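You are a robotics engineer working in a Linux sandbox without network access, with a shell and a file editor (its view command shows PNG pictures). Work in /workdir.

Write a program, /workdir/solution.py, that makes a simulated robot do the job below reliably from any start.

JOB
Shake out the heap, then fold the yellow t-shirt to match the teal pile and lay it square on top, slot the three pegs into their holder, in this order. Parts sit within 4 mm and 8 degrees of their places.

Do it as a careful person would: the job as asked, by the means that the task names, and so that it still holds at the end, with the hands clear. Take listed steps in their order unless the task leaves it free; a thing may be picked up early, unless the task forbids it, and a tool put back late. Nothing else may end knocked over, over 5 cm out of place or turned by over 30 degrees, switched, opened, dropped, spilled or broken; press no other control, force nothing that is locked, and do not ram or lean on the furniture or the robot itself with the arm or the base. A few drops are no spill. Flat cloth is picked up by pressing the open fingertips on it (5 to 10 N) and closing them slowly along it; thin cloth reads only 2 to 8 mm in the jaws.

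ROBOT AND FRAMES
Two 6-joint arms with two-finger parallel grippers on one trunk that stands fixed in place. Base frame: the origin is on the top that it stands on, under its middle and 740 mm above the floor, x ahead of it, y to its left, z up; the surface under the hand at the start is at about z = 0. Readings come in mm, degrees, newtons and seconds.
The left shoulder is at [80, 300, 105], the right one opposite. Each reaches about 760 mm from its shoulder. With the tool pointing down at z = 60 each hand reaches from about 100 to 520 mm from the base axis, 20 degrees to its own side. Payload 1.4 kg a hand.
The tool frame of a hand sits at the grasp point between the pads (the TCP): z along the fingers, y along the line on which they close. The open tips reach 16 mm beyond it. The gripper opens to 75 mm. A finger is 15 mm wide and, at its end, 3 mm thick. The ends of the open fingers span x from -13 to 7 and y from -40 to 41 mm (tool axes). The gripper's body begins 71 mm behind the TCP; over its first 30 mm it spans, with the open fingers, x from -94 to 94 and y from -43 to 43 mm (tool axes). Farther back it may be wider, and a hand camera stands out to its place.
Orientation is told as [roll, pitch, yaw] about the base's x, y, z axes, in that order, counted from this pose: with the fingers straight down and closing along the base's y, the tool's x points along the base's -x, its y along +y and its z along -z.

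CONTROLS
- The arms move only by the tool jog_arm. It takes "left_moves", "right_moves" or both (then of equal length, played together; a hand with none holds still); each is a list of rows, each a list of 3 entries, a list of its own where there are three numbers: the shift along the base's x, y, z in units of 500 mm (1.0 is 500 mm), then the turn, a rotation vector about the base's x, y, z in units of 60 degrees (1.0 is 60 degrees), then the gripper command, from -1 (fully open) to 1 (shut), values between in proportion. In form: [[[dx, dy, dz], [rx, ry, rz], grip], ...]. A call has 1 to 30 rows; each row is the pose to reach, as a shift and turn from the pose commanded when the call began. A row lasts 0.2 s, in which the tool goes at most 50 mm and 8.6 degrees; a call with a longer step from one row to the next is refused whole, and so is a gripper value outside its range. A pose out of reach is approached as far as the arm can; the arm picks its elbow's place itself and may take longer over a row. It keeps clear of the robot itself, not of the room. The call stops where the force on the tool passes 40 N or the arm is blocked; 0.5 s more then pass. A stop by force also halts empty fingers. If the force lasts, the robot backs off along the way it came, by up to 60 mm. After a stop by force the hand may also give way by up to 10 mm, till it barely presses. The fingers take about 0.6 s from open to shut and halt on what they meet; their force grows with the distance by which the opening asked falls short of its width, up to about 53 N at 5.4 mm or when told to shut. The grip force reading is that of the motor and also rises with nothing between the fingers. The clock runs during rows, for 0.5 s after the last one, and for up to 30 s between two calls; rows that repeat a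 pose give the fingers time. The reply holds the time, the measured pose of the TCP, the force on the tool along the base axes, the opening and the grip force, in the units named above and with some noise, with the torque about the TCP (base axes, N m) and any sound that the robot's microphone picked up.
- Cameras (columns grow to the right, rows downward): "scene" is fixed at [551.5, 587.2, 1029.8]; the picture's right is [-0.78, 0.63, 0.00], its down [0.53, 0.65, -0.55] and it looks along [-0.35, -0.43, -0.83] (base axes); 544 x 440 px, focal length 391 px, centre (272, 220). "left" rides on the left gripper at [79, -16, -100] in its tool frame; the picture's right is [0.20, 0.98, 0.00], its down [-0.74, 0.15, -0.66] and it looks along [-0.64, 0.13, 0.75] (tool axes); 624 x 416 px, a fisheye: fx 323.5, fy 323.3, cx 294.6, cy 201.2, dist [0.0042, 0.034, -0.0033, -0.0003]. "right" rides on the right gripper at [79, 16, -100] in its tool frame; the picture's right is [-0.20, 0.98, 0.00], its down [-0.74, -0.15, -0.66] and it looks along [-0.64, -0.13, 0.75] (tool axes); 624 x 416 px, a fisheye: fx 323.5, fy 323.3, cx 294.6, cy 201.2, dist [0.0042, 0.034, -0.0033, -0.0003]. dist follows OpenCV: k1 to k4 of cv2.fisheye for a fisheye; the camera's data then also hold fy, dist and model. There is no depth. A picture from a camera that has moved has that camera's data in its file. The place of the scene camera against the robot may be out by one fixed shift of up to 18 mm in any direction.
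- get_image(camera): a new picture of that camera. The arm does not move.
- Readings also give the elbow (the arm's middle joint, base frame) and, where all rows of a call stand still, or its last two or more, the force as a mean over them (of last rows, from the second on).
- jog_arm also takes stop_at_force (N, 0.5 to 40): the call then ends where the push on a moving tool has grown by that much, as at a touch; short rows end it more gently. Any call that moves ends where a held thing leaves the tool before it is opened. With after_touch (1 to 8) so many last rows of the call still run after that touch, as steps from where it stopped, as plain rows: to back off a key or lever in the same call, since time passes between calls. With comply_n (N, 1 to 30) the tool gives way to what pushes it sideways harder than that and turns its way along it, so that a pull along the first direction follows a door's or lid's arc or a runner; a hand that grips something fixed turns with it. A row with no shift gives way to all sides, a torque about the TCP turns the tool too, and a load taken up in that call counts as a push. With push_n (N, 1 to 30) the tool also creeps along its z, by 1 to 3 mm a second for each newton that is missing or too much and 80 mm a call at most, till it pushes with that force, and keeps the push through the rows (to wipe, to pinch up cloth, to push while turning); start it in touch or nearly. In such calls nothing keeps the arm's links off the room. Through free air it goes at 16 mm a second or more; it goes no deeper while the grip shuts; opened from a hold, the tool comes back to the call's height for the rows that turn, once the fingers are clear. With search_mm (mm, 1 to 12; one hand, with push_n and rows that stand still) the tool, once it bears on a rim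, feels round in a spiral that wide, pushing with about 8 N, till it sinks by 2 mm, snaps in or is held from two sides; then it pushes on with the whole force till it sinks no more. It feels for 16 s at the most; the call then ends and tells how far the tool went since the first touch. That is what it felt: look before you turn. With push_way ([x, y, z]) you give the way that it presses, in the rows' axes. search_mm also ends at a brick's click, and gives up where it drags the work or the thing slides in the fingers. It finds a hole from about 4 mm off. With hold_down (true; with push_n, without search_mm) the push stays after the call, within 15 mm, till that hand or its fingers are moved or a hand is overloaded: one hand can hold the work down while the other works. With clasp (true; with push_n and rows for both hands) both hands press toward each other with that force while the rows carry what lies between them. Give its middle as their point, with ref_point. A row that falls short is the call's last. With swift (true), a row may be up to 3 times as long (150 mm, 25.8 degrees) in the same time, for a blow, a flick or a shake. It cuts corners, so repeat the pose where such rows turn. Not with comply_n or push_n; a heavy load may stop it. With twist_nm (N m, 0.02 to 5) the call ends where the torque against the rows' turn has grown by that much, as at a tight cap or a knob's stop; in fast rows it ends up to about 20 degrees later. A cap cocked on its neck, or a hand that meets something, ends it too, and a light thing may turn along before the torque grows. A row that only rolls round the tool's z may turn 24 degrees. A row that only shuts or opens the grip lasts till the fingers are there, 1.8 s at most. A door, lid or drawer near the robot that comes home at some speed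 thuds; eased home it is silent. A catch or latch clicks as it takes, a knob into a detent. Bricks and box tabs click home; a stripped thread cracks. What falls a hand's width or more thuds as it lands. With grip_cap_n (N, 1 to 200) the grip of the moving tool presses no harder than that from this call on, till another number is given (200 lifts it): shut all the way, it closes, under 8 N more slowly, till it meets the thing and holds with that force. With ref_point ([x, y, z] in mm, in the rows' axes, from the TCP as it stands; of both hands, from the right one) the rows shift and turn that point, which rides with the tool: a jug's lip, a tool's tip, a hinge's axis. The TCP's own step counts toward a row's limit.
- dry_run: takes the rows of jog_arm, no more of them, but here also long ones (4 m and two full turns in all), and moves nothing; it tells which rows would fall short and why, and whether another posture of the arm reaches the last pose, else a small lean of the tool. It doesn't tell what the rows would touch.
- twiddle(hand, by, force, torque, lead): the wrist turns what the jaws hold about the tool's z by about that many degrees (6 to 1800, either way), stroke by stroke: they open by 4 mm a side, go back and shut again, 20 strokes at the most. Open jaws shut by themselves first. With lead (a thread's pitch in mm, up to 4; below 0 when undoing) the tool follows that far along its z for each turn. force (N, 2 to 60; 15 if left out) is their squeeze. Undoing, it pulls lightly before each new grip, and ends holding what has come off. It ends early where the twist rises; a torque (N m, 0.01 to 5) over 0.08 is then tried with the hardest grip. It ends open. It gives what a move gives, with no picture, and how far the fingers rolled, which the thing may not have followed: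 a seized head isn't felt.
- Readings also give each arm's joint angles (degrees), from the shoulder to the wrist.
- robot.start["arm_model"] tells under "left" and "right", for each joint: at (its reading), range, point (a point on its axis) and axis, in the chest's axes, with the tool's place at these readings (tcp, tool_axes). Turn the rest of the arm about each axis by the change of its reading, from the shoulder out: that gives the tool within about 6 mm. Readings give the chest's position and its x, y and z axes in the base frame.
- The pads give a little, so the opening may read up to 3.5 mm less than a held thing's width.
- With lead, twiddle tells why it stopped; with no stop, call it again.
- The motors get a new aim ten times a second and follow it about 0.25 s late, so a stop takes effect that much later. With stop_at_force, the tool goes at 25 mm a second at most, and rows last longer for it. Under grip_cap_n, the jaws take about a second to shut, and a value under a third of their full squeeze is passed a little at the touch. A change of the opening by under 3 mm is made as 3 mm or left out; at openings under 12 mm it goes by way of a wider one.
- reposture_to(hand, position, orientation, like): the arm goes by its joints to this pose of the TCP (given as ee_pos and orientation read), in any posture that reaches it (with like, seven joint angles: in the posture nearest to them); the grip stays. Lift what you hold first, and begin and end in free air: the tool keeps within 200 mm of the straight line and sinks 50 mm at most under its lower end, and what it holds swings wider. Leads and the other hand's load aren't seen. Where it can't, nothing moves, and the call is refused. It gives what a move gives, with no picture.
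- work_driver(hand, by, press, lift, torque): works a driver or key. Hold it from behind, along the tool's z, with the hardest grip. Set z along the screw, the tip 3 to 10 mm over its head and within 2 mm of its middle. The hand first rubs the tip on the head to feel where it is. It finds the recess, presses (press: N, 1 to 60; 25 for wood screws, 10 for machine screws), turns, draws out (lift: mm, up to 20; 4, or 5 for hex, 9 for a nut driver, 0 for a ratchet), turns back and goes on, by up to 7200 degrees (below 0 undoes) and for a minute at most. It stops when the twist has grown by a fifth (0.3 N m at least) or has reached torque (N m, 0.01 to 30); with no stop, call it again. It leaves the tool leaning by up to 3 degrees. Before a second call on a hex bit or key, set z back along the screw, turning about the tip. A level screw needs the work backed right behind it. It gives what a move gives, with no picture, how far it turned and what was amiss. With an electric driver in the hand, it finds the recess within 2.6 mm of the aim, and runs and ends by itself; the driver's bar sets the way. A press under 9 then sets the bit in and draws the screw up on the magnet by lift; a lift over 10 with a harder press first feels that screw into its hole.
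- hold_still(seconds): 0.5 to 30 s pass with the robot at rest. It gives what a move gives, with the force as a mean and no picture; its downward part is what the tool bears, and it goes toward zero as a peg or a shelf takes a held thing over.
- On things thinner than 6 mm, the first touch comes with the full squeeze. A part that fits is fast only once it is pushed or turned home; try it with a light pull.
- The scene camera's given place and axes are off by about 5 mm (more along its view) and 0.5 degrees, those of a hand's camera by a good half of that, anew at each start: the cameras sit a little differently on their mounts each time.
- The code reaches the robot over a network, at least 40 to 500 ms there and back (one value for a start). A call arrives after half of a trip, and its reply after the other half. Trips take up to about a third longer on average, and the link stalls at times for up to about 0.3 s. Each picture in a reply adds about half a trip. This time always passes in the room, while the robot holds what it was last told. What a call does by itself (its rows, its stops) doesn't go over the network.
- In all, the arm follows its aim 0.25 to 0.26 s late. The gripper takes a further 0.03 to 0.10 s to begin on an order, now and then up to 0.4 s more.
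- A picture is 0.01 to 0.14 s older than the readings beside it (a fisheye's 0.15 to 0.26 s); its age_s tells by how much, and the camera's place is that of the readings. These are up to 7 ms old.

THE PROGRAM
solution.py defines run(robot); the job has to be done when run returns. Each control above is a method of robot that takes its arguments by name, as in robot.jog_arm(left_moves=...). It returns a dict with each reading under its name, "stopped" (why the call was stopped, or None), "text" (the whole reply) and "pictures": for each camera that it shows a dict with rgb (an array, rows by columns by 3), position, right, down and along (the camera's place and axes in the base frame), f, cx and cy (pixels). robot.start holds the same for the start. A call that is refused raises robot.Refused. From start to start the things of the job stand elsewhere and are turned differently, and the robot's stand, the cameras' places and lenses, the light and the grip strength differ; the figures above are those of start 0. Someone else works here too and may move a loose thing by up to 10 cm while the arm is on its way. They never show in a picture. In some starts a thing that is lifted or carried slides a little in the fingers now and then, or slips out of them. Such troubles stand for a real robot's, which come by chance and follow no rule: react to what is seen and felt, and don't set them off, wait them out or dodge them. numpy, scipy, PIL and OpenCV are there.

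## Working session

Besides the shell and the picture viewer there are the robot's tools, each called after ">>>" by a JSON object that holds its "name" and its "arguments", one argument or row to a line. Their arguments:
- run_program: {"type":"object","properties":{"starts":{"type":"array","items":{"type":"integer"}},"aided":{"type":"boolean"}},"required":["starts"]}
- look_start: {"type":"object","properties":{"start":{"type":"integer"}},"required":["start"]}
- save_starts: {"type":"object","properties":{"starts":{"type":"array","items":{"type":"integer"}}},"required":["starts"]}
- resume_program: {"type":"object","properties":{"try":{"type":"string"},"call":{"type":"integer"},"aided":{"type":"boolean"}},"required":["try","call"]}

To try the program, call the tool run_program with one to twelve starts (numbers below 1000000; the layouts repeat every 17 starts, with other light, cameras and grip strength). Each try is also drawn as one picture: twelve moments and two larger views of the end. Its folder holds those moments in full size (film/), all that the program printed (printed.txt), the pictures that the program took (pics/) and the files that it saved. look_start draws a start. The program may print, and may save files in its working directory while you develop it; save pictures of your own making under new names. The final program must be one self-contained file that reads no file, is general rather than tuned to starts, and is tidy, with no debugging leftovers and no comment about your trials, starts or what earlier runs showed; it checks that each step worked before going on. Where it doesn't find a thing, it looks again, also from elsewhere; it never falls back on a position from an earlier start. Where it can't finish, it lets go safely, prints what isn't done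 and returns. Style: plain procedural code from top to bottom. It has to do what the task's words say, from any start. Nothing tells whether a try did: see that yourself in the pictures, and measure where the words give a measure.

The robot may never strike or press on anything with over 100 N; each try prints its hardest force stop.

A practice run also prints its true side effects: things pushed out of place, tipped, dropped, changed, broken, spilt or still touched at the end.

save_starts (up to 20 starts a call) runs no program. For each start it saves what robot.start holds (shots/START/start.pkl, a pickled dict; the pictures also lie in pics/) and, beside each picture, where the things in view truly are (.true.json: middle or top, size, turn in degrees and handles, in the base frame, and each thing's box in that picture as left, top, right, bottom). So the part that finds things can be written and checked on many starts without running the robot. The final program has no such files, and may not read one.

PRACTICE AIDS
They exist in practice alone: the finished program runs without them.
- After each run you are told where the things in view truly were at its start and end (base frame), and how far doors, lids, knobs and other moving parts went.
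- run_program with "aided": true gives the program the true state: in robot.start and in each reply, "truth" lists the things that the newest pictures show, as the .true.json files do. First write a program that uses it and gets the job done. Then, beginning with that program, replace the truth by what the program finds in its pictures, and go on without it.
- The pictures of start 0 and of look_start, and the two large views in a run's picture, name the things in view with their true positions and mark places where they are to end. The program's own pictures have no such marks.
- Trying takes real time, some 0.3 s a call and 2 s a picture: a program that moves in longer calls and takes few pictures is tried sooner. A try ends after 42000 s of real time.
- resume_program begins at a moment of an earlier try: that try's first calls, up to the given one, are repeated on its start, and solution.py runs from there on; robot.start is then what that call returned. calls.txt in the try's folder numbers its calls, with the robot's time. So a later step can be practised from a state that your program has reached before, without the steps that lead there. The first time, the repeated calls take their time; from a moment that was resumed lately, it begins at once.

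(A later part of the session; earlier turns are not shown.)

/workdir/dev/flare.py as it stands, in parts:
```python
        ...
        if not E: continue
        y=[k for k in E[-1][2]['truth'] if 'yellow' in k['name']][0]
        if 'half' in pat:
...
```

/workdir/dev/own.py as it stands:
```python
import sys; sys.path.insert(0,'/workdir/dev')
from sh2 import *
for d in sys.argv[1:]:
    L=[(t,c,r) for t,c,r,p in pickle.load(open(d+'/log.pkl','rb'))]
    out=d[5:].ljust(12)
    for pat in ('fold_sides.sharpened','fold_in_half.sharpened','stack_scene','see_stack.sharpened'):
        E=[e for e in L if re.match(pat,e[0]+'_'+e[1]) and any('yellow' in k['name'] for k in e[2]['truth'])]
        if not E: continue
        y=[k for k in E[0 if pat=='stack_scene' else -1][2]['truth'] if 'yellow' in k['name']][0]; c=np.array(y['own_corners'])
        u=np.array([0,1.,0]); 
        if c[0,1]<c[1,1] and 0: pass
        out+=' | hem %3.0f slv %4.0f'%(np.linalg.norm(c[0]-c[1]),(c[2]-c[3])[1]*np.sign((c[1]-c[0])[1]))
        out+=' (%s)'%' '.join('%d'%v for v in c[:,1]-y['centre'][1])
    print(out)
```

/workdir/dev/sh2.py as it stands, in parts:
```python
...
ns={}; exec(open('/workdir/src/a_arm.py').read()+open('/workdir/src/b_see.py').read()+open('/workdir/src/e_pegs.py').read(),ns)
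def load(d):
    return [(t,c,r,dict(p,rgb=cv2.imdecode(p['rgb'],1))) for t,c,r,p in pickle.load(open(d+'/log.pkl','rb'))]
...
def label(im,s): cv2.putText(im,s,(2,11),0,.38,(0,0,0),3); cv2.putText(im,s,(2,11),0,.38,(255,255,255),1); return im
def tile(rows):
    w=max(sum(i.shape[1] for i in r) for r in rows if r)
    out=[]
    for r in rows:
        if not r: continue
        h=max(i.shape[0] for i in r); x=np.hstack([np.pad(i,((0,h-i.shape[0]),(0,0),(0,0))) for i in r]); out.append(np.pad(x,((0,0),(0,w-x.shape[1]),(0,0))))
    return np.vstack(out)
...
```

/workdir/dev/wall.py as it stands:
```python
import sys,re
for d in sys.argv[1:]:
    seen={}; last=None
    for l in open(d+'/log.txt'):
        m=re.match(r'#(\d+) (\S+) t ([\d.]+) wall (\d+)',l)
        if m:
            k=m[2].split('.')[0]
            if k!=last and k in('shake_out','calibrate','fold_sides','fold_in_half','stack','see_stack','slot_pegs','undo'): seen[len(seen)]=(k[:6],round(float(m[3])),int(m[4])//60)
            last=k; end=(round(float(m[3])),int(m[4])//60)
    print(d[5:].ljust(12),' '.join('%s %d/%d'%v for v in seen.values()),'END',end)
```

View /tmp/a.png

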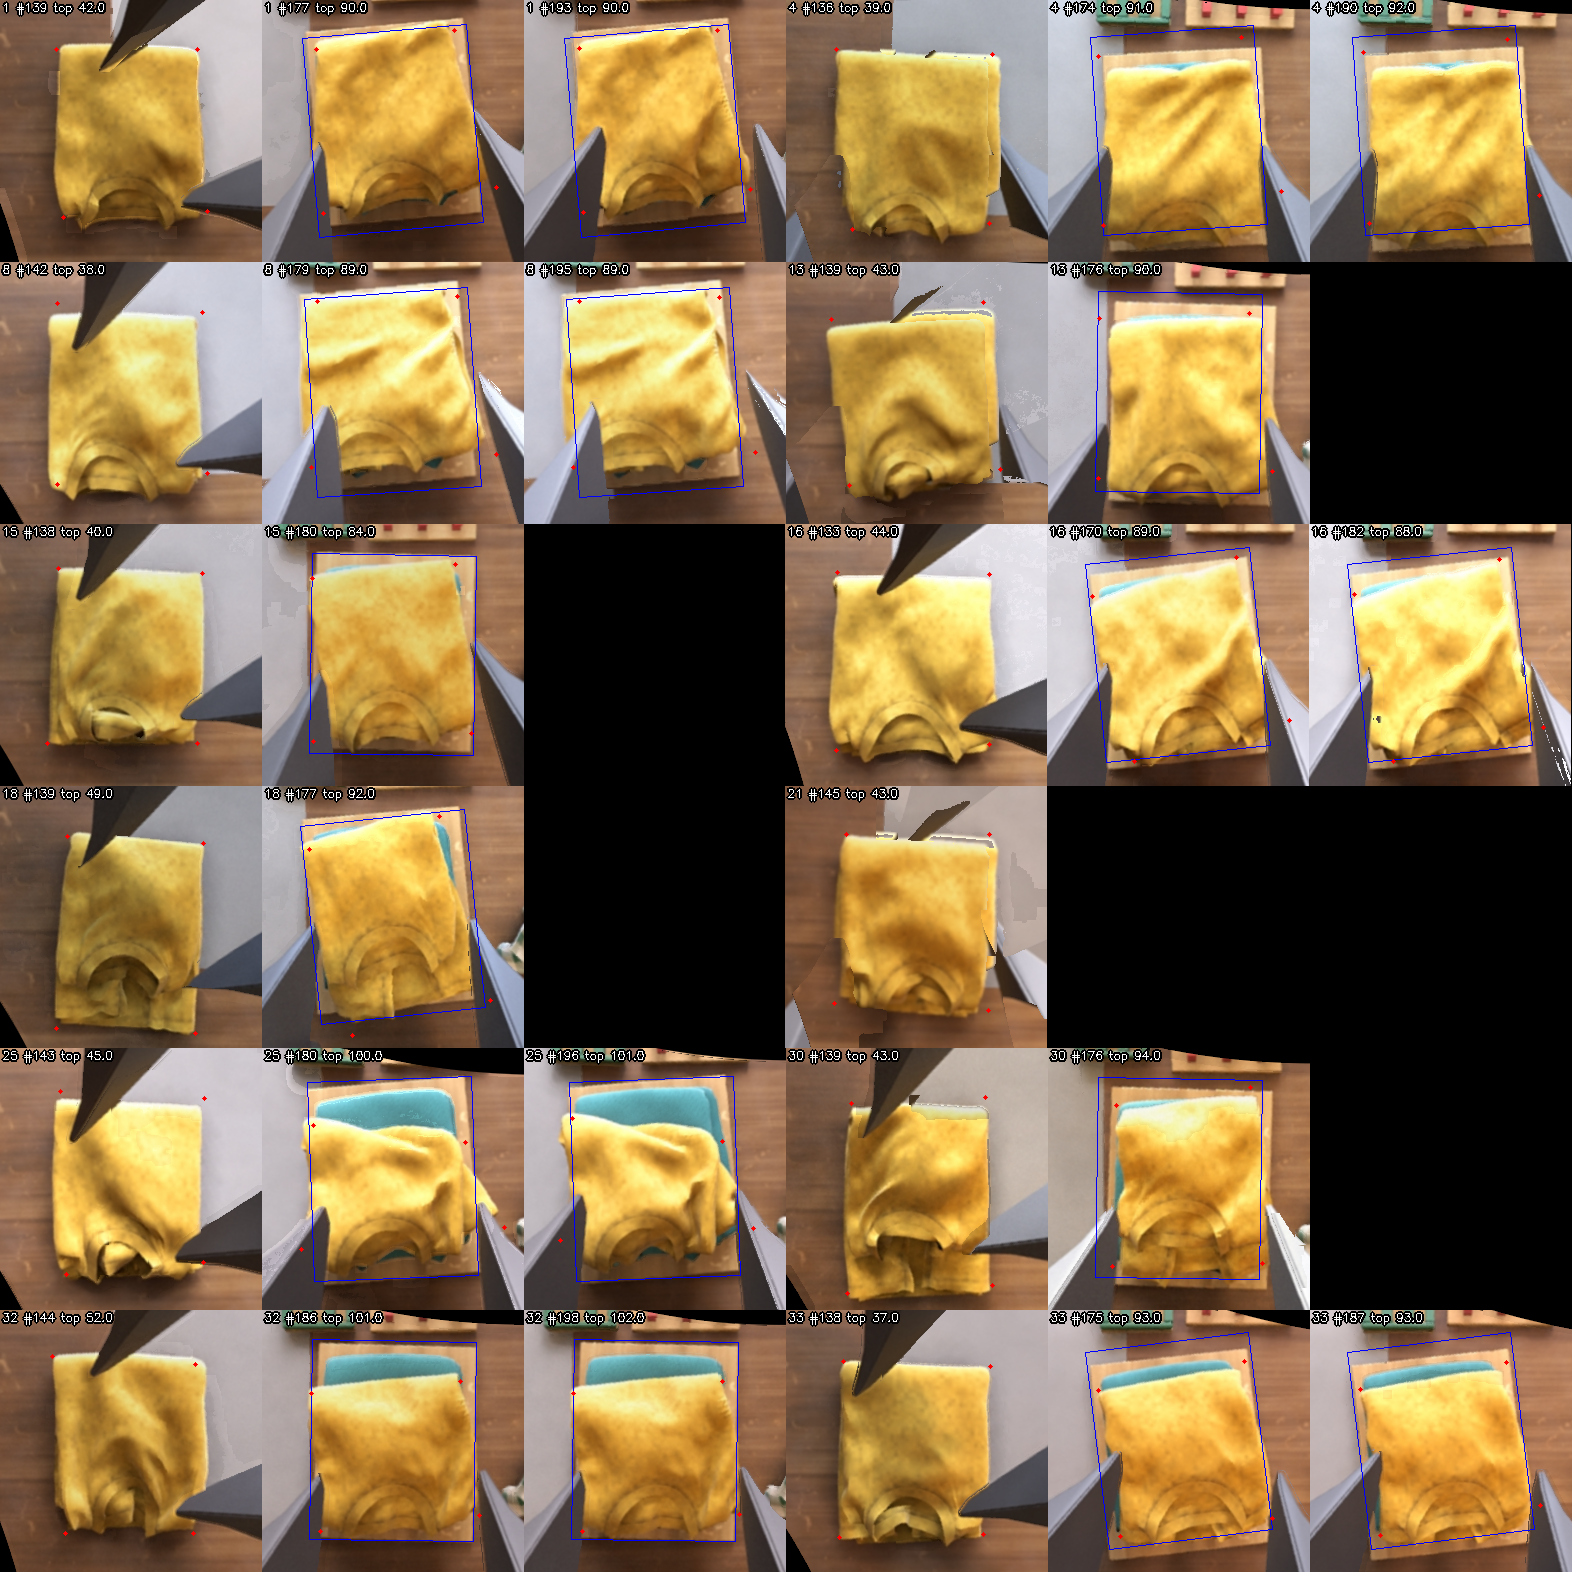

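```bash
cd /workdir; R="runs/031_start1 runs/031_start4 runs/031_start8 runs/031_start13 runs/031_start15 runs/031_start16 runs/031_start18 runs/031_start21 runs/031_start25 runs/031_start30 runs/031_start32 runs/031_start33"; sed -i 's/y=\[k for k in E\[-1\]/y=[k for k in E[min(1,len(E)-1)]/' dev/flare.py; python dev/flare.py $R; python dev/own.py $R | cut -c1-200; python dev/wall.py $R; for d in $R; do echo $d $(grep -E "peeking|  stack |MISS" $d/log.txt | sed 's/array//g' | cut -c1-170); done; grep -B3 -A6 "force" runs/031_start32/log.txt | grep -v TRUTH | cut -c1-200 | head -40; tail -5 runs/031_start21/log.txt | cut -c1-250; tail -3 runs/031_start21/calls.txt
```

```text
031_start1   table W 163/165 L 194/187 top 42 | pile W 161/201 farL[101,79] farR[109,-81] nearL[-88,88] nearR[-75,-113] top 90
031_start4   table W 179/158 L 208/194 top 39 | pile W 166/209 farL[92,87] farR[102,-79] nearL[-103,,94] nearR[-78,-113] top 91
031_start8   table W 167/172 L 208/186 top 38 | pile W 161/214 farL[111,79] farR[106,-82] nearL[-79,100] nearR[-79,-114] top 89
031_start13  table W 176/174 L 192/193 top 43 | pile W 172/201 farL[84,92] farR[92,-79] nearL[-100,,91] nearR[-88,-110] top 90
031_start15  table W 165/173 L 201/196 top 40 | pile W 166/181 farL[86,95] farR[105,-70] nearL[-102,,89] nearR[-88,-92] top 84
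031_start16  table W 175/176 L 205/195 top 44 | pile W 171/184 farL[77,90] farR[104,-78] nearL[-116,,62] nearR[-88,-119] top 89
031_start18  table W 157/160 L 221/218 top 49 | pile W 154/163 farL[88,87] farR[110,-65] nearL[-130,,60] nearR[-107,-101] top 92
031_start21  table W 165/177 L 196/203 top 43 |
031_start25  table W 166/159 L 211/188 top 45 | pile W 175/234 farL[65,89] farR[39,-84] nearL[-77,108] nearR[-60,-126] top 100
031_start30  table W 154/167 L 219/217 top 43 | pile W 155/172 farL[83,73] farR[106,-80] nearL[-102,,74] nearR[-95,-98] top 94
031_start32  table W 164/147 L 204/195 top 52 | pile W 172/183 farL[53,95] farR[69,-77] nearL[-105,,81] nearR[-84,-100] top 101
031_start33  table W 170/166 L 202/194 top 37 | pile W 170/176 farL[69,84] farR[81,-86] nearL[-101,,80] nearR[-101,-96] top 93
031_start1   | hem  21 slv  -43 (-32 -13 -32 11) | hem  22 slv  -30 (-21 1 -34 -4) | hem 124 slv   13 (-83 41 -19 -32) | hem 112 slv    1 (-77 35 -22 -23)
031_start4   | hem  45 slv  -50 (-26 18 -25 25) | hem  46 slv  -58 (-17 29 -34 24) | hem 129 slv    3 (-75 52 -21 -24) | hem 101 slv   -5 (-61 40 -19 -14)
031_start8   | hem  32 slv  -22 (-16 15 -5 17) | hem  35 slv    5 (-18 15 -7 -12) | hem 106 slv   33 (-70 35 10 -23) | hem  91 slv   30 (-68 22 8 -22)
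031_start13  | hem  62 slv  -46 (-42 20 -36 10) | hem  61 slv  -35 (-28 33 -44 -9) | hem  93 slv  -11 (-49 42 -34 -23) | hem  98 slv  -21 (-52 45 -36 -15)
031_start15  | hem  32 slv  -66 (-9 22 -68 -2) | hem  34 slv  -39 (-3 31 -63 -24) | hem  61 slv  -25 (-20 39 -55 -30) | hem  58 slv  -46 (-22 35 -66 -20)
031_start16  | hem  48 slv  -25 (-32 14 -30 -5) | hem  54 slv    3 (-34 18 -29 -32) | hem  99 slv   -3 (-78 18 -33 -30) | hem  91 slv  -13 (-82 8 -34 -21)
031_start18  | hem  29 slv  -21 (-27 1 -8 13) | hem  38 slv  -12 (-19 17 -11 1) | hem  84 slv  -12 (-53 21 -12 0) | hem  74 slv  -14 (-68 3 -1 13)
031_start21  | hem  38 slv  -20 (-32 4 -17 3) | hem  39 slv   -4 (-17 19 -22 -18)
031_start25  | hem  23 slv  -80 (-25 -3 -28 52) | hem  21 slv  -44 (-9 12 -39 5) | hem  91 slv  -73 (99 25 -22 -95) | hem  90 slv  -45 (96 20 -37 -82)
031_start30  | hem  21 slv  -19 (-26 -7 13 32) | hem  28 slv    3 (-13 15 8 5) | hem  91 slv    2 (-54 36 1 -1) | hem  88 slv   -1 (-45 43 3 4)
031_start32  | hem  55 slv    5 (-34 19 -11 -16) | hem  54 slv   24 (-27 27 -21 -45) | hem  88 slv   25 (-46 39 -28 -53) | hem  85 slv   21 (-54 31 -18 -39)
031_start33  | hem  34 slv  -96 (-26 5 -30 66) | hem  34 slv  -71 (-7 24 -58 13) | hem  61 slv  -70 (-37 24 -56 14) | hem  62 slv  -69 (-48 13 -48 21)
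031_start1   shake_ 8/0 calibr 87/21 fold_s 146/24 fold_i 220/46 stack 257/66 see_st 310/91 see_st 332/94 END (342, 94)
031_start4   shake_ 7/0 calibr 72/18 fold_s 118/20 fold_i 178/35 stack 205/49 see_st 246/77 see_st 266/82 END (273, 82)
031_start8   shake_ 7/0 calibr 72/20 fold_s 115/22 fold_i 185/48 stack 209/60 see_st 245/84 see_st 262/87 END (269, 88)
031_start13  shake_ 9/0 calibr 82/19 fold_s 135/22 fold_i 207/40 stack 246/61 see_st 290/85 END (298, 86)
031_start15  shake_ 8/0 calibr 73/20 fold_s 120/22 fold_i 187/42 stack 220/63 see_st 266/89 END (273, 90)
031_start16  shake_ 7/0 calibr 70/19 fold_s 115/21 fold_i 175/37 stack 198/50 see_st 237/78 see_st 250/80 END (258, 81)
031_start18  shake_ 7/0 calibr 83/23 fold_s 131/25 fold_i 192/47 stack 217/60 see_st 263/86 END (272, 87)
031_start21  shake_ 6/0 calibr 68/19 fold_s 111/21 fold_i 168/36 stack 201/57 END (222, 67)
031_start25  shake_ 9/0 calibr 75/20 fold_s 119/22 fold_i 184/40 stack 217/58 see_st 255/83 see_st 273/86 END (280, 87)
031_start30  shake_ 7/0 calibr 72/20 fold_s 114/22 fold_i 174/39 stack 197/55 see_st 234/83 END (241, 83)
031_start32  shake_ 11/0 calibr 90/20 fold_s 149/22 fold_i 227/46 stack 278/79 see_st 336/97 see_st 353/100 END (363, 100)
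031_start33  shake_ 8/0 calibr 70/20 fold_s 115/22 fold_i 178/39 stack 202/54 see_st 239/82 see_st 252/84 END (259, 84)
runs/031_start1 MISS ['right'] peeking left 1.0 stack {'left': (([301., 60.]), ([ 355., -416.]), 3.8), 'right': (([308., -55.]), ([ 374., -534.]), 6.4)} span 116.0 hang 181 aside 2.0
runs/031_start4 peeking left -0.0 stack {'left': (([322., 40.]), ([ 338., -397.]), 3.2), 'right': (([308., -88.]), ([ 334., -530.]), 6.6)} span 129.0 hang 183 aside 3.0
runs/031_start8 MISS ['left'] peeking left -1.0 peeking right 0.0 stack {'left': (([297., 73.]), ([ 348., -402.]), 7.6), 'right': (([298., -42.]), ([ 364., -519.]), 5.8)} span 115.0 hang 168 aside 7.0
runs/031_start13 MISS ['right'] peeking left -1.0 peeking right -1.0 stack {'left': (([313., 53.]), ([ 331., -443.]), 5.8), 'right': (([315., -69.]), ([ 323., -569.]), 4.8)} span 123.0 hang 159 aside 1.0
runs/031_start15 MISS ['right'] peeking left 3.0 peeking right 2.0 stack {'left': (([273., 61.]), ([ 334., -426.]), 5.5), 'right': (([273., -51.]), ([ 337., -542.]), 8.8)} span 112.0 hang 140 aside 0.0
runs/031_start16 peeking left 1.0 peeking right 2.0 stack {'left': (([288., 58.]), ([ 306., -377.]), 8.4), 'right': (([289., -64.]), ([ 329., -500.]), 4.9)} span 122.0 hang 160 aside 4.0
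runs/031_start18 MISS ['right'] peeking left 3.0 peeking right 3.0 stack {'left': (([259., 51.]), ([ 322., -422.]), 4.8), 'right': (([248., -51.]), ([ 335., -527.]), 6.1)} span 103.0 hang 159 aside 2.0
runs/031_start21 MISS ['right'] peeking left 1.0 peeking right 2.0 stack {'left': (([260., 31.]), ([ 277., -410.]), 8.3), 'right': (([254., -85.]), ([ 286., -530.]), 5.3)} span 116.0 hang 122 aside 4.0
runs/031_start25 MISS ['left', 'right'] peeking left 3.0 peeking right -2.0 stack {'left': (([252., 54.]), ([ 311., -408.]), 8.1), 'right': (([247., -57.]), ([ 314., -523.]), 8.3)} span 111.0 hang 124 aside -2.0
runs/031_start30 peeking left 6.0 peeking right -1.0 stack {'left': (([237., 36.]), ([ 302., -442.]), 8.2), 'right': (([233., -78.]), ([ 294., -560.]), 9.0)} span 115.0 hang 137 aside 1.0
runs/031_start32 MISS ['right'] MISS ['right'] peeking left -2.0 peeking right 1.0 stack {'left': (([250., 61.]), ([ 295., -430.]), 7.6), 'right': (([239., -59.]), ([ 284., -555.]), 5.0)} span 121.0 hang 99 aside 4.0
runs/031_start33 peeking left 1.0 peeking right 2.0 stack {'left': (([234., 53.]), ([ 269., -390.]), 8.5), 'right': (([223., -59.]), ([ 277., -506.]), 4.4)} span 113.0 hang 105 aside 2.0
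  half aside -6.0 span 98.0 length 440.0 line 212.0
  fold left start [558.  65.   2.] goal [158.  48.  24.]
  fold right start [535. -31.  -0.] goal [186. -46.  24.]
#134 fold_in_half.fold.carry t 254.2 wall 4154 stopped in row 6 (right hand): the force on the tool passed its limit at 40 N (the readings are from after the stop); the commanded pose is now the measu
    left [484.1  65.   61.9] err [327.  17.  38.] [-9.2, -30.3, -47.2] F [-6.7, 3.0, -1.7] w 2.8
    right [468.7 -39.1  51.3] err [283.   7.  27.] [18.2, -37.0, 45.8] F [-3.0, -0.7, -0.2] w 7.1
#135 fold_in_half.fold.carry t 258.6 wall 4569  
    left [157.4  48.4  23.9] err [-0.  1. -0.] [16.1, 2.0, -146.6] F [-1.2, 2.0, -0.2] w 2.7
    right [186.7 -45.2  23.7] err [ 1.  1. -0.] [-10.7, -23.5, 149.1] F [-0.7, -2.1, -0.1] w 7.0
#136 fold_in_half.fold.let_go t 261.0 wall 4685  
#161 stack.take.pinch t 219.3 wall 3911  
    right [ 254.  -107.8    8.9] err [-1. -0.  1.] [15.9, -3.6, -1.6] F [0.8, -1.6, 10.4] w 44.0
#162 stack.take.pinch t 221.9 wall 4041  
    right [253.6 -84.6   9.4] err [-2.  2.  6.] [17.1, -2.6, -1.5] F [-1.0, -4.6, 10.4] w 5.3
  stack {'left': (array([260.,  31.]), array([ 277., -410.]), 8.3), 'right': (array([254., -85.]), array([ 286., -530.]), 5.3)} span 116.0 hang 122 aside 4.0
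161 219.3 s jog_arm
162 221.9 s jog_arm
163 221.9 s get_image
```

```bash
cd /workdir; cat > dev/hang.py <<'E'
import sys; sys.path.insert(0,'/workdir/dev')
from sh2 import *
rows=[]
for d in sys.argv[2:]:
    L=load(d); row=[]
    pile=[k for e in L for k in (e[2].get('truth') or []) if 'teal' in k['name'] and k['centre'][2]>30][-1]
    for t,c,r,p in L:
        if c=='scene' and re.search('stack',t) and 'see_pile' not in t and len(row)<5:
            P=np.array(pile['centre'])+[-30,0,70]
            u,v=ns['project'](p,P); u,v=int(u),int(v); k=int(185*p['f']/np.linalg.norm(P-p['position']))
            im=np.pad(p['rgb'],((200,200),(200,200),(0,0)))[v+200-k:v+200+k,u+200-k:u+200+k,::-1]
            row.append(label(cv2.resize(im,(230,230),interpolation=cv2.INTER_CUBIC),'%s #%d %s'%(d.split('start')[-1],r['n'],t[:12])))
        elif t=='stack': row.append(label(cv2.resize(p['rgb'][:,:,::-1],(345,230)),c))
    if row: rows.append(row[:5])
cv2.imwrite(sys.argv[1],tile(rows),[1,88])
E
python dev/hang.py /tmp/a.png runs/031_start{8,13,15,16,18,25,30,33}
```

```text
(no output)
```

View /tmp/a.png

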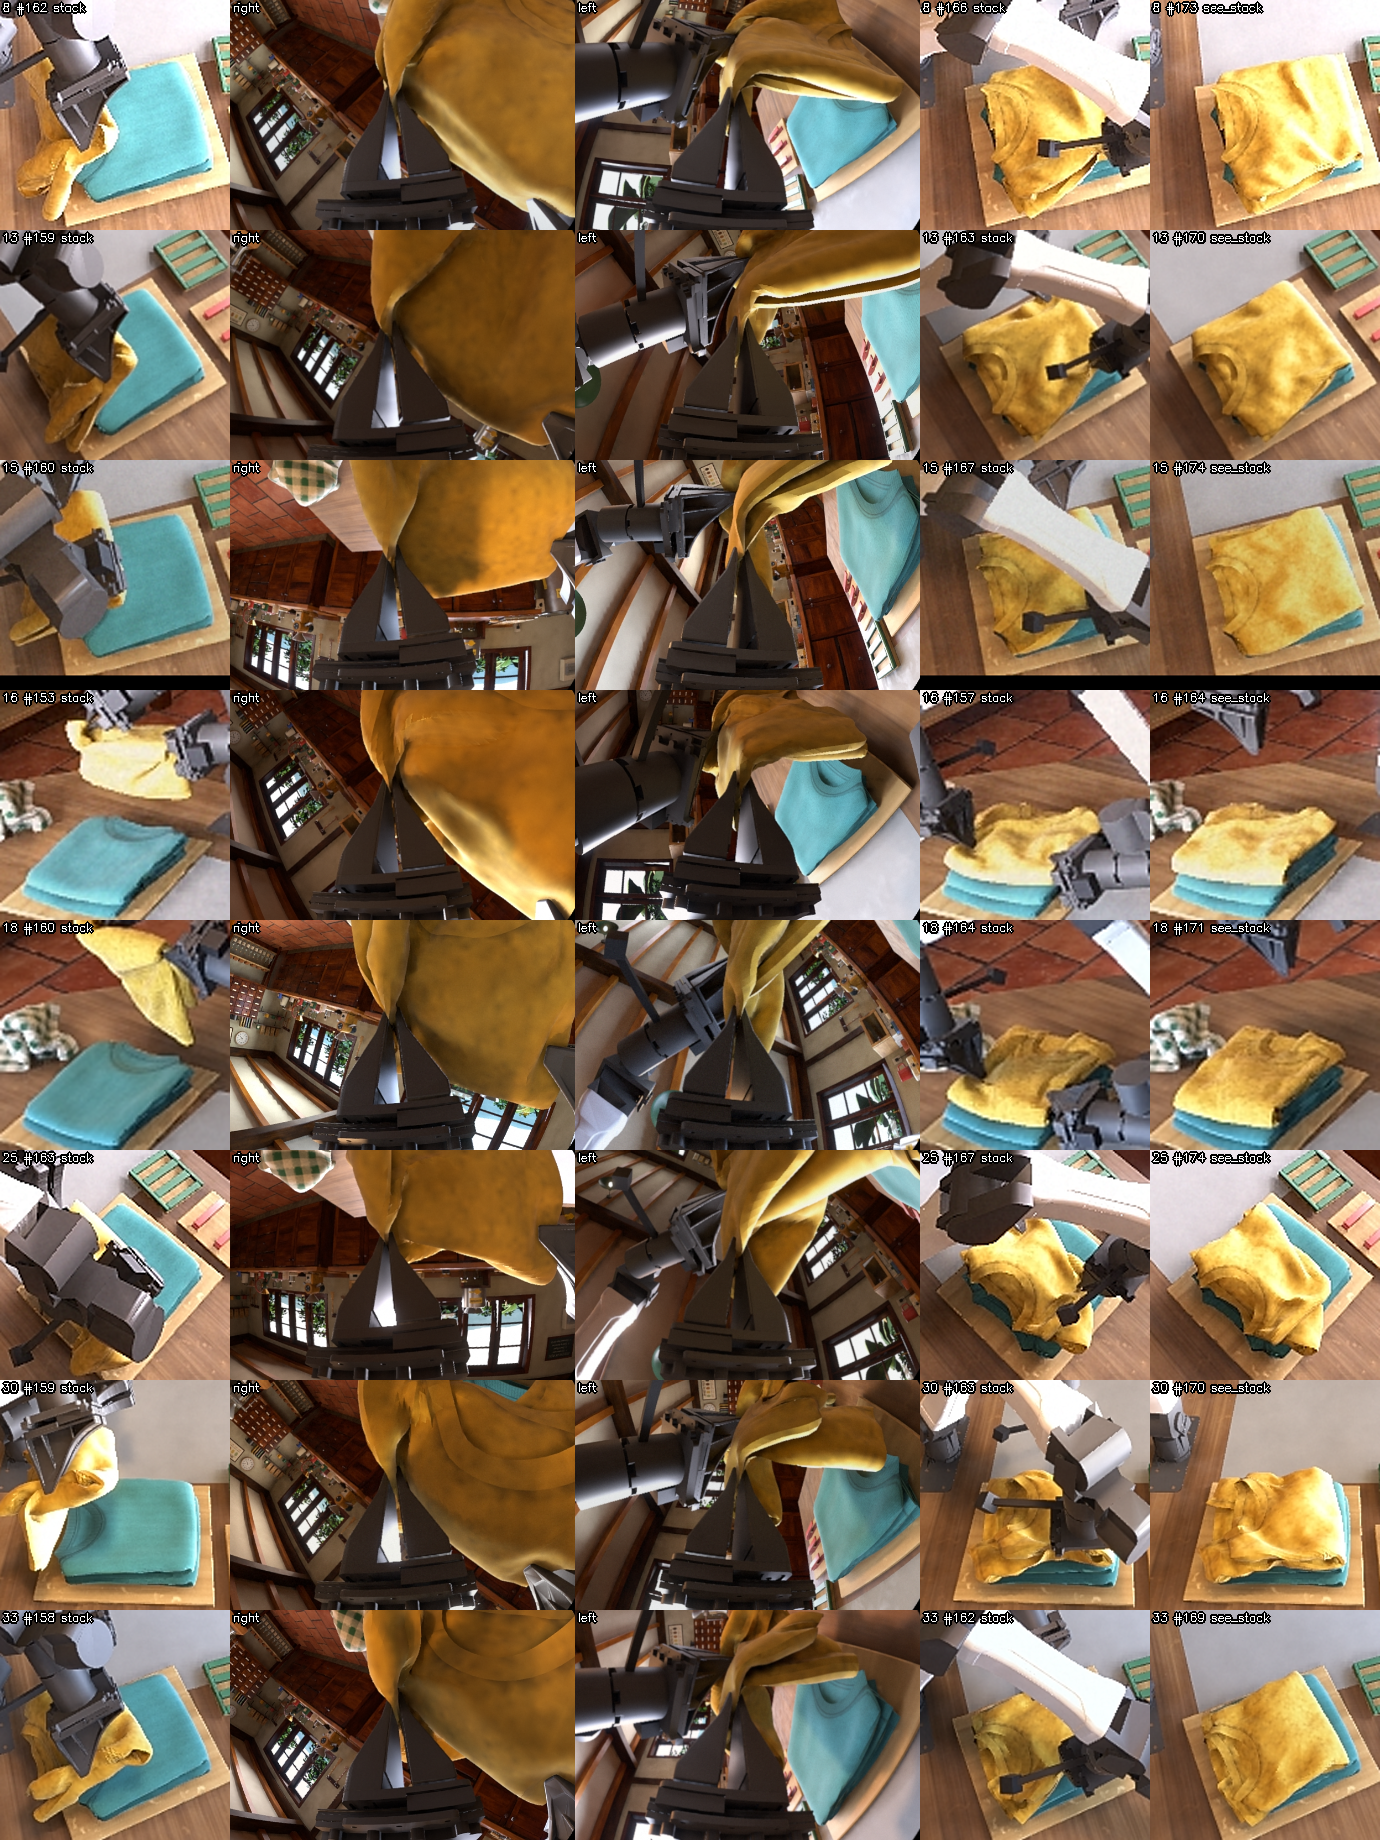

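```bash
cd /workdir; wc -l src/*.py; cat src/build.sh; cat src/job31.py; cat src/z_dbg.py
```

```text
   328 src/a_arm.py
   300 src/b_see.py
   227 src/c_cloth.py
   412 src/d_shirt.py
   383 src/e_pegs.py
   112 src/fake.py
    11 src/fk.py
     1 src/ids.py
    50 src/job11.py
    32 src/job13.py
    58 src/job14.py
    48 src/job15.py
    18 src/job16.py
    32 src/job17.py
    11 src/job18.py
    41 src/job19.py
    40 src/job23.py
    10 src/job24.py
    44 src/job26.py
    37 src/job28.py
    46 src/job31.py
    41 src/z_dbg.py
  2282 total
cd /workdir/src; cat a_arm.py b_see.py c_cloth.py d_shirt.py $(ls e_*.py 2>/dev/null) z_dbg.py ids.py $1 > ../solution.py
def job():
    state['pile'] = see_pile(())[0]
    choose_lane(state['pile'])
    try:
        hem, along = shake_out()
        calibrate(hem, along)
        points, along = fold_sides(hem, along, V['width'])
        points, packet = fold_in_half(points, along); V['pics'] = V['pics2']
        pile = stack(points, packet)
        if tuck_in(see_stack(*pile), *pile): see_stack(*pile)
    except Setback as e:
        log('STOPPED', e); print('STOPPED', e); look('scene'); put_down(); park()
    V['pics'] = 0
    if V['pegs']: slot_pegs()
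    park(); look('scene')
def run(robot):
    begin(robot); V.update(VAR[which(robot)]); log(V)
    try: job()
    except Setback as e: log('STOPPED', e); print('STOPPED', e); park(); look('scene')
    finally: dump()
DEF = dict(trace=0, pics=0, pics2=1, pegs=0, tries=6, hemx=152, udepth=22,
    views=((30, 110, 190, -70), (30, -110, 210, 70), (380, 110, 190, 70), (380, -110, 190, -70), (200, 0, 330, 0), (60, 0, 230, 0)),
    width=168, taper=4, slack=0, roll_in=(7, 4), rise=.75, lift=10, round=1, fstep=34, trail=40, brush=22, serr=70,
    over=16, cslant=35, cback=14, cdepth=27, cslope=12, cleast=2, crise=.4, cend=24, clean=20, csweep=180, cbrush=28, ctaut=0, centre=.8,
    pendpinch=0, pleft=(60, 28), pright=(60, 28), pslope=(15, 15), proll=(30, 25), pleast=3, pout=(4, 4), pside=(3, 2), ptaut=2, pclear=-10, pdrag=-12, psag=4, plean=25, pcarry=30, plift=.4,
    ppath=((.82, .88, 80), (.52, .63, 60), (.22, .32, 35), (.05, .14, 18)), pend=17, pstep=26, pbrush=36, pgap=18,
    tlimit=101, tlow=6, tend=85,
    tpush=7, aside=6, roll=18, pitch=4, pitch2=0, cx=1.5, cy=4, ex=0, ey=18, ey2=15, back=4, sstep=3, ipush=4, sunk=4.9, prounds=8)
END = dict(width=164, pendpinch=1, pleft=(32, 24), pright=(26, 30), pslope=(35, 12), proll=(90, 0), pout=(11, 7), pside=(5, 3), pclear=0, pdrag=8, plean=10, plift=.27,
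    ppath=((.82, .88, 80), (.52, .63, 60), (.22, .32, 30), (.05, .14, 8)))
def side(back, **k): return dict(pleft=(back, 28), pright=(back, 28), **k)
VAR = {i: dict(DEF) for i in IDS}
for i, d in {
    1: dict(END, crise=.3),
    4: dict(END, crise=.45, tend=76),
    8: side(40, proll=(0, 0), pclear=-15, pdrag=-20, crise=.3),
    13: side(40, crise=.45),
    15: side(60, crise=.3, tend=76),
    16: side(60, proll=(0, 0), pclear=-15, pdrag=-20, crise=.45),
    18: side(60, proll=(70, 45), pclear=0, pdrag=0, crise=.2),
    21: side(80, crise=.3),
    25: side(80, proll=(70, 45), pclear=0, pdrag=0, crise=.45, tend=76),
    30: side(80, proll=(10, 10), pclear=-15, pdrag=-20, crise=.2),
    32: side(100, proll=(45, 35), pclear=-5, pdrag=-5, crise=.4),
    33: side(100, proll=(20, 20), crise=.3, tend=76),
}.items(): VAR[i].update(d)
import time, pickle, inspect
V = {}
def log(*a):
    with open('log.txt', 'a') as f: print(*a, file=f)
def where():
    names = [f.function for f in inspect.stack(0)[2:]]
    names = names[:names.index('run')] if 'run' in names else names
    names = [n for n in names if n not in ('g', 'play', 'follow', 'look', 'job', '<dictcomp>', '<listcomp>')]
    return '.'.join(names[::-1][:3]) or 'job'
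def note(rows):
    r = state['readings']; state['n'] += 1
    extra = [l for l in r['text'].split('\n') if not l.startswith(('time_s', 'left_', 'right_', 'chest', 'stop')) and 'allow a turn' not in l]
    log('#%d' % state['n'], where(), 't', r['time_s'], 'wall %.0f' % (time.time() - state['t0']), r['stopped'] or '', extra or '')
    for h in rows:
        log('   ', h, pose(h)[0].round(1), 'err', (pose(h)[0] - rows[h][-1][0]).round(), r[h + '_orientation'], 'F', r[h + '_wrist_force'], 'w', r[h + '_grip_width'])
def keep(c, r, p):
    state['n'] += 1; tag = where()
    state['log'].append((tag, c, dict({k: v for k, v in state['readings'].items() if k not in ('pictures', 'text')}, n=state['n'], truth=r.get('truth'), errors=dict(state['errors']), raw={k: v for k, v in r['pictures'][c].items() if k != 'rgb'}), p))
    cv2.imwrite('v%03d_%s_%s.jpg' % (state['n'], tag, c), np.asarray(p['rgb'])[:, :, ::-1], [1, 90])
    if 'truth' in r and V.get('pegs'):
        log('  TRUTH #%d' % state['n'], *[(t['name'][:5], t['centre'], t['yaw'], t['tilt']) for t in r['truth'] if 'red' in t['name'] or 'holder' in t['name'] or 'laundry' in t['name'] and c == 'scene'])
    if 'truth' in r and c == 'scene':
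        state['truth'] = r['truth']
        for t in r['truth']:
            if 'yellow' in t['name']: log('  TRUTH #%d' % state['n'], {k: np.round(v, 2).tolist() for k, v in t.items() if k not in ('name', 'box')})
            elif 'teal' in t['name'] and t['centre'][2] > 30: log('  TRUTH pile', t['centre'], t['yaw'])
def dump():
    L = [(t, c, r, dict(p, rgb=cv2.imencode('.png', np.asarray(p['rgb']))[1])) for t, c, r, p in state['log']]
    pickle.dump(L, open('log.pkl', 'wb'))
def begin(robot):
    state.update(robot=robot, readings=robot.start, opening={h: 75 for h in HANDS}, grip={}, t0=time.time(), n=0, log=[], truth=robot.start.get('truth'))
    state.update(shaken=False, errors={name: usual for name, (usual, _) in ERRORS.items()}); state['mount'] = {h: camera_mount(h) for h in HANDS}
def truth(name): return [t for t in state['truth'] if name in t['name']]
def which(robot):
    k = robot.start['pictures']['scene']['position']
    return min(IDS, key=lambda i: np.linalg.norm(np.subtract(IDS[i], k)))
def trace(st, wishes, cost):
    if not V.get('trace'): return
    q = {h: joints(h, *st[h]) for h in st}
    log('    plan', where(), '%.2f' % cost, *['%s p%s q%s x%s z%s s%.0f ex%.0f' % (h[0], st[h][0].round().astype(int), q[h].round().astype(int), st[h][1][:, 0].round(1), st[h][1][:, 2].round(1), strain(h, q[h][None], balls(OTHER[h], q[OTHER[h]]) if len(q) > 1 else None, 0)[0], np.degrees(np.arccos(np.clip(st[h][1][:, 0] @ wishes[h][1][:, 0], -1, 1))) if wishes else 0) for h in st])
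def show(P): return '%s %s' % (P[0].round(1), Rot.from_matrix(P[1]).as_euler('xyz', degrees=True).round(1))
```

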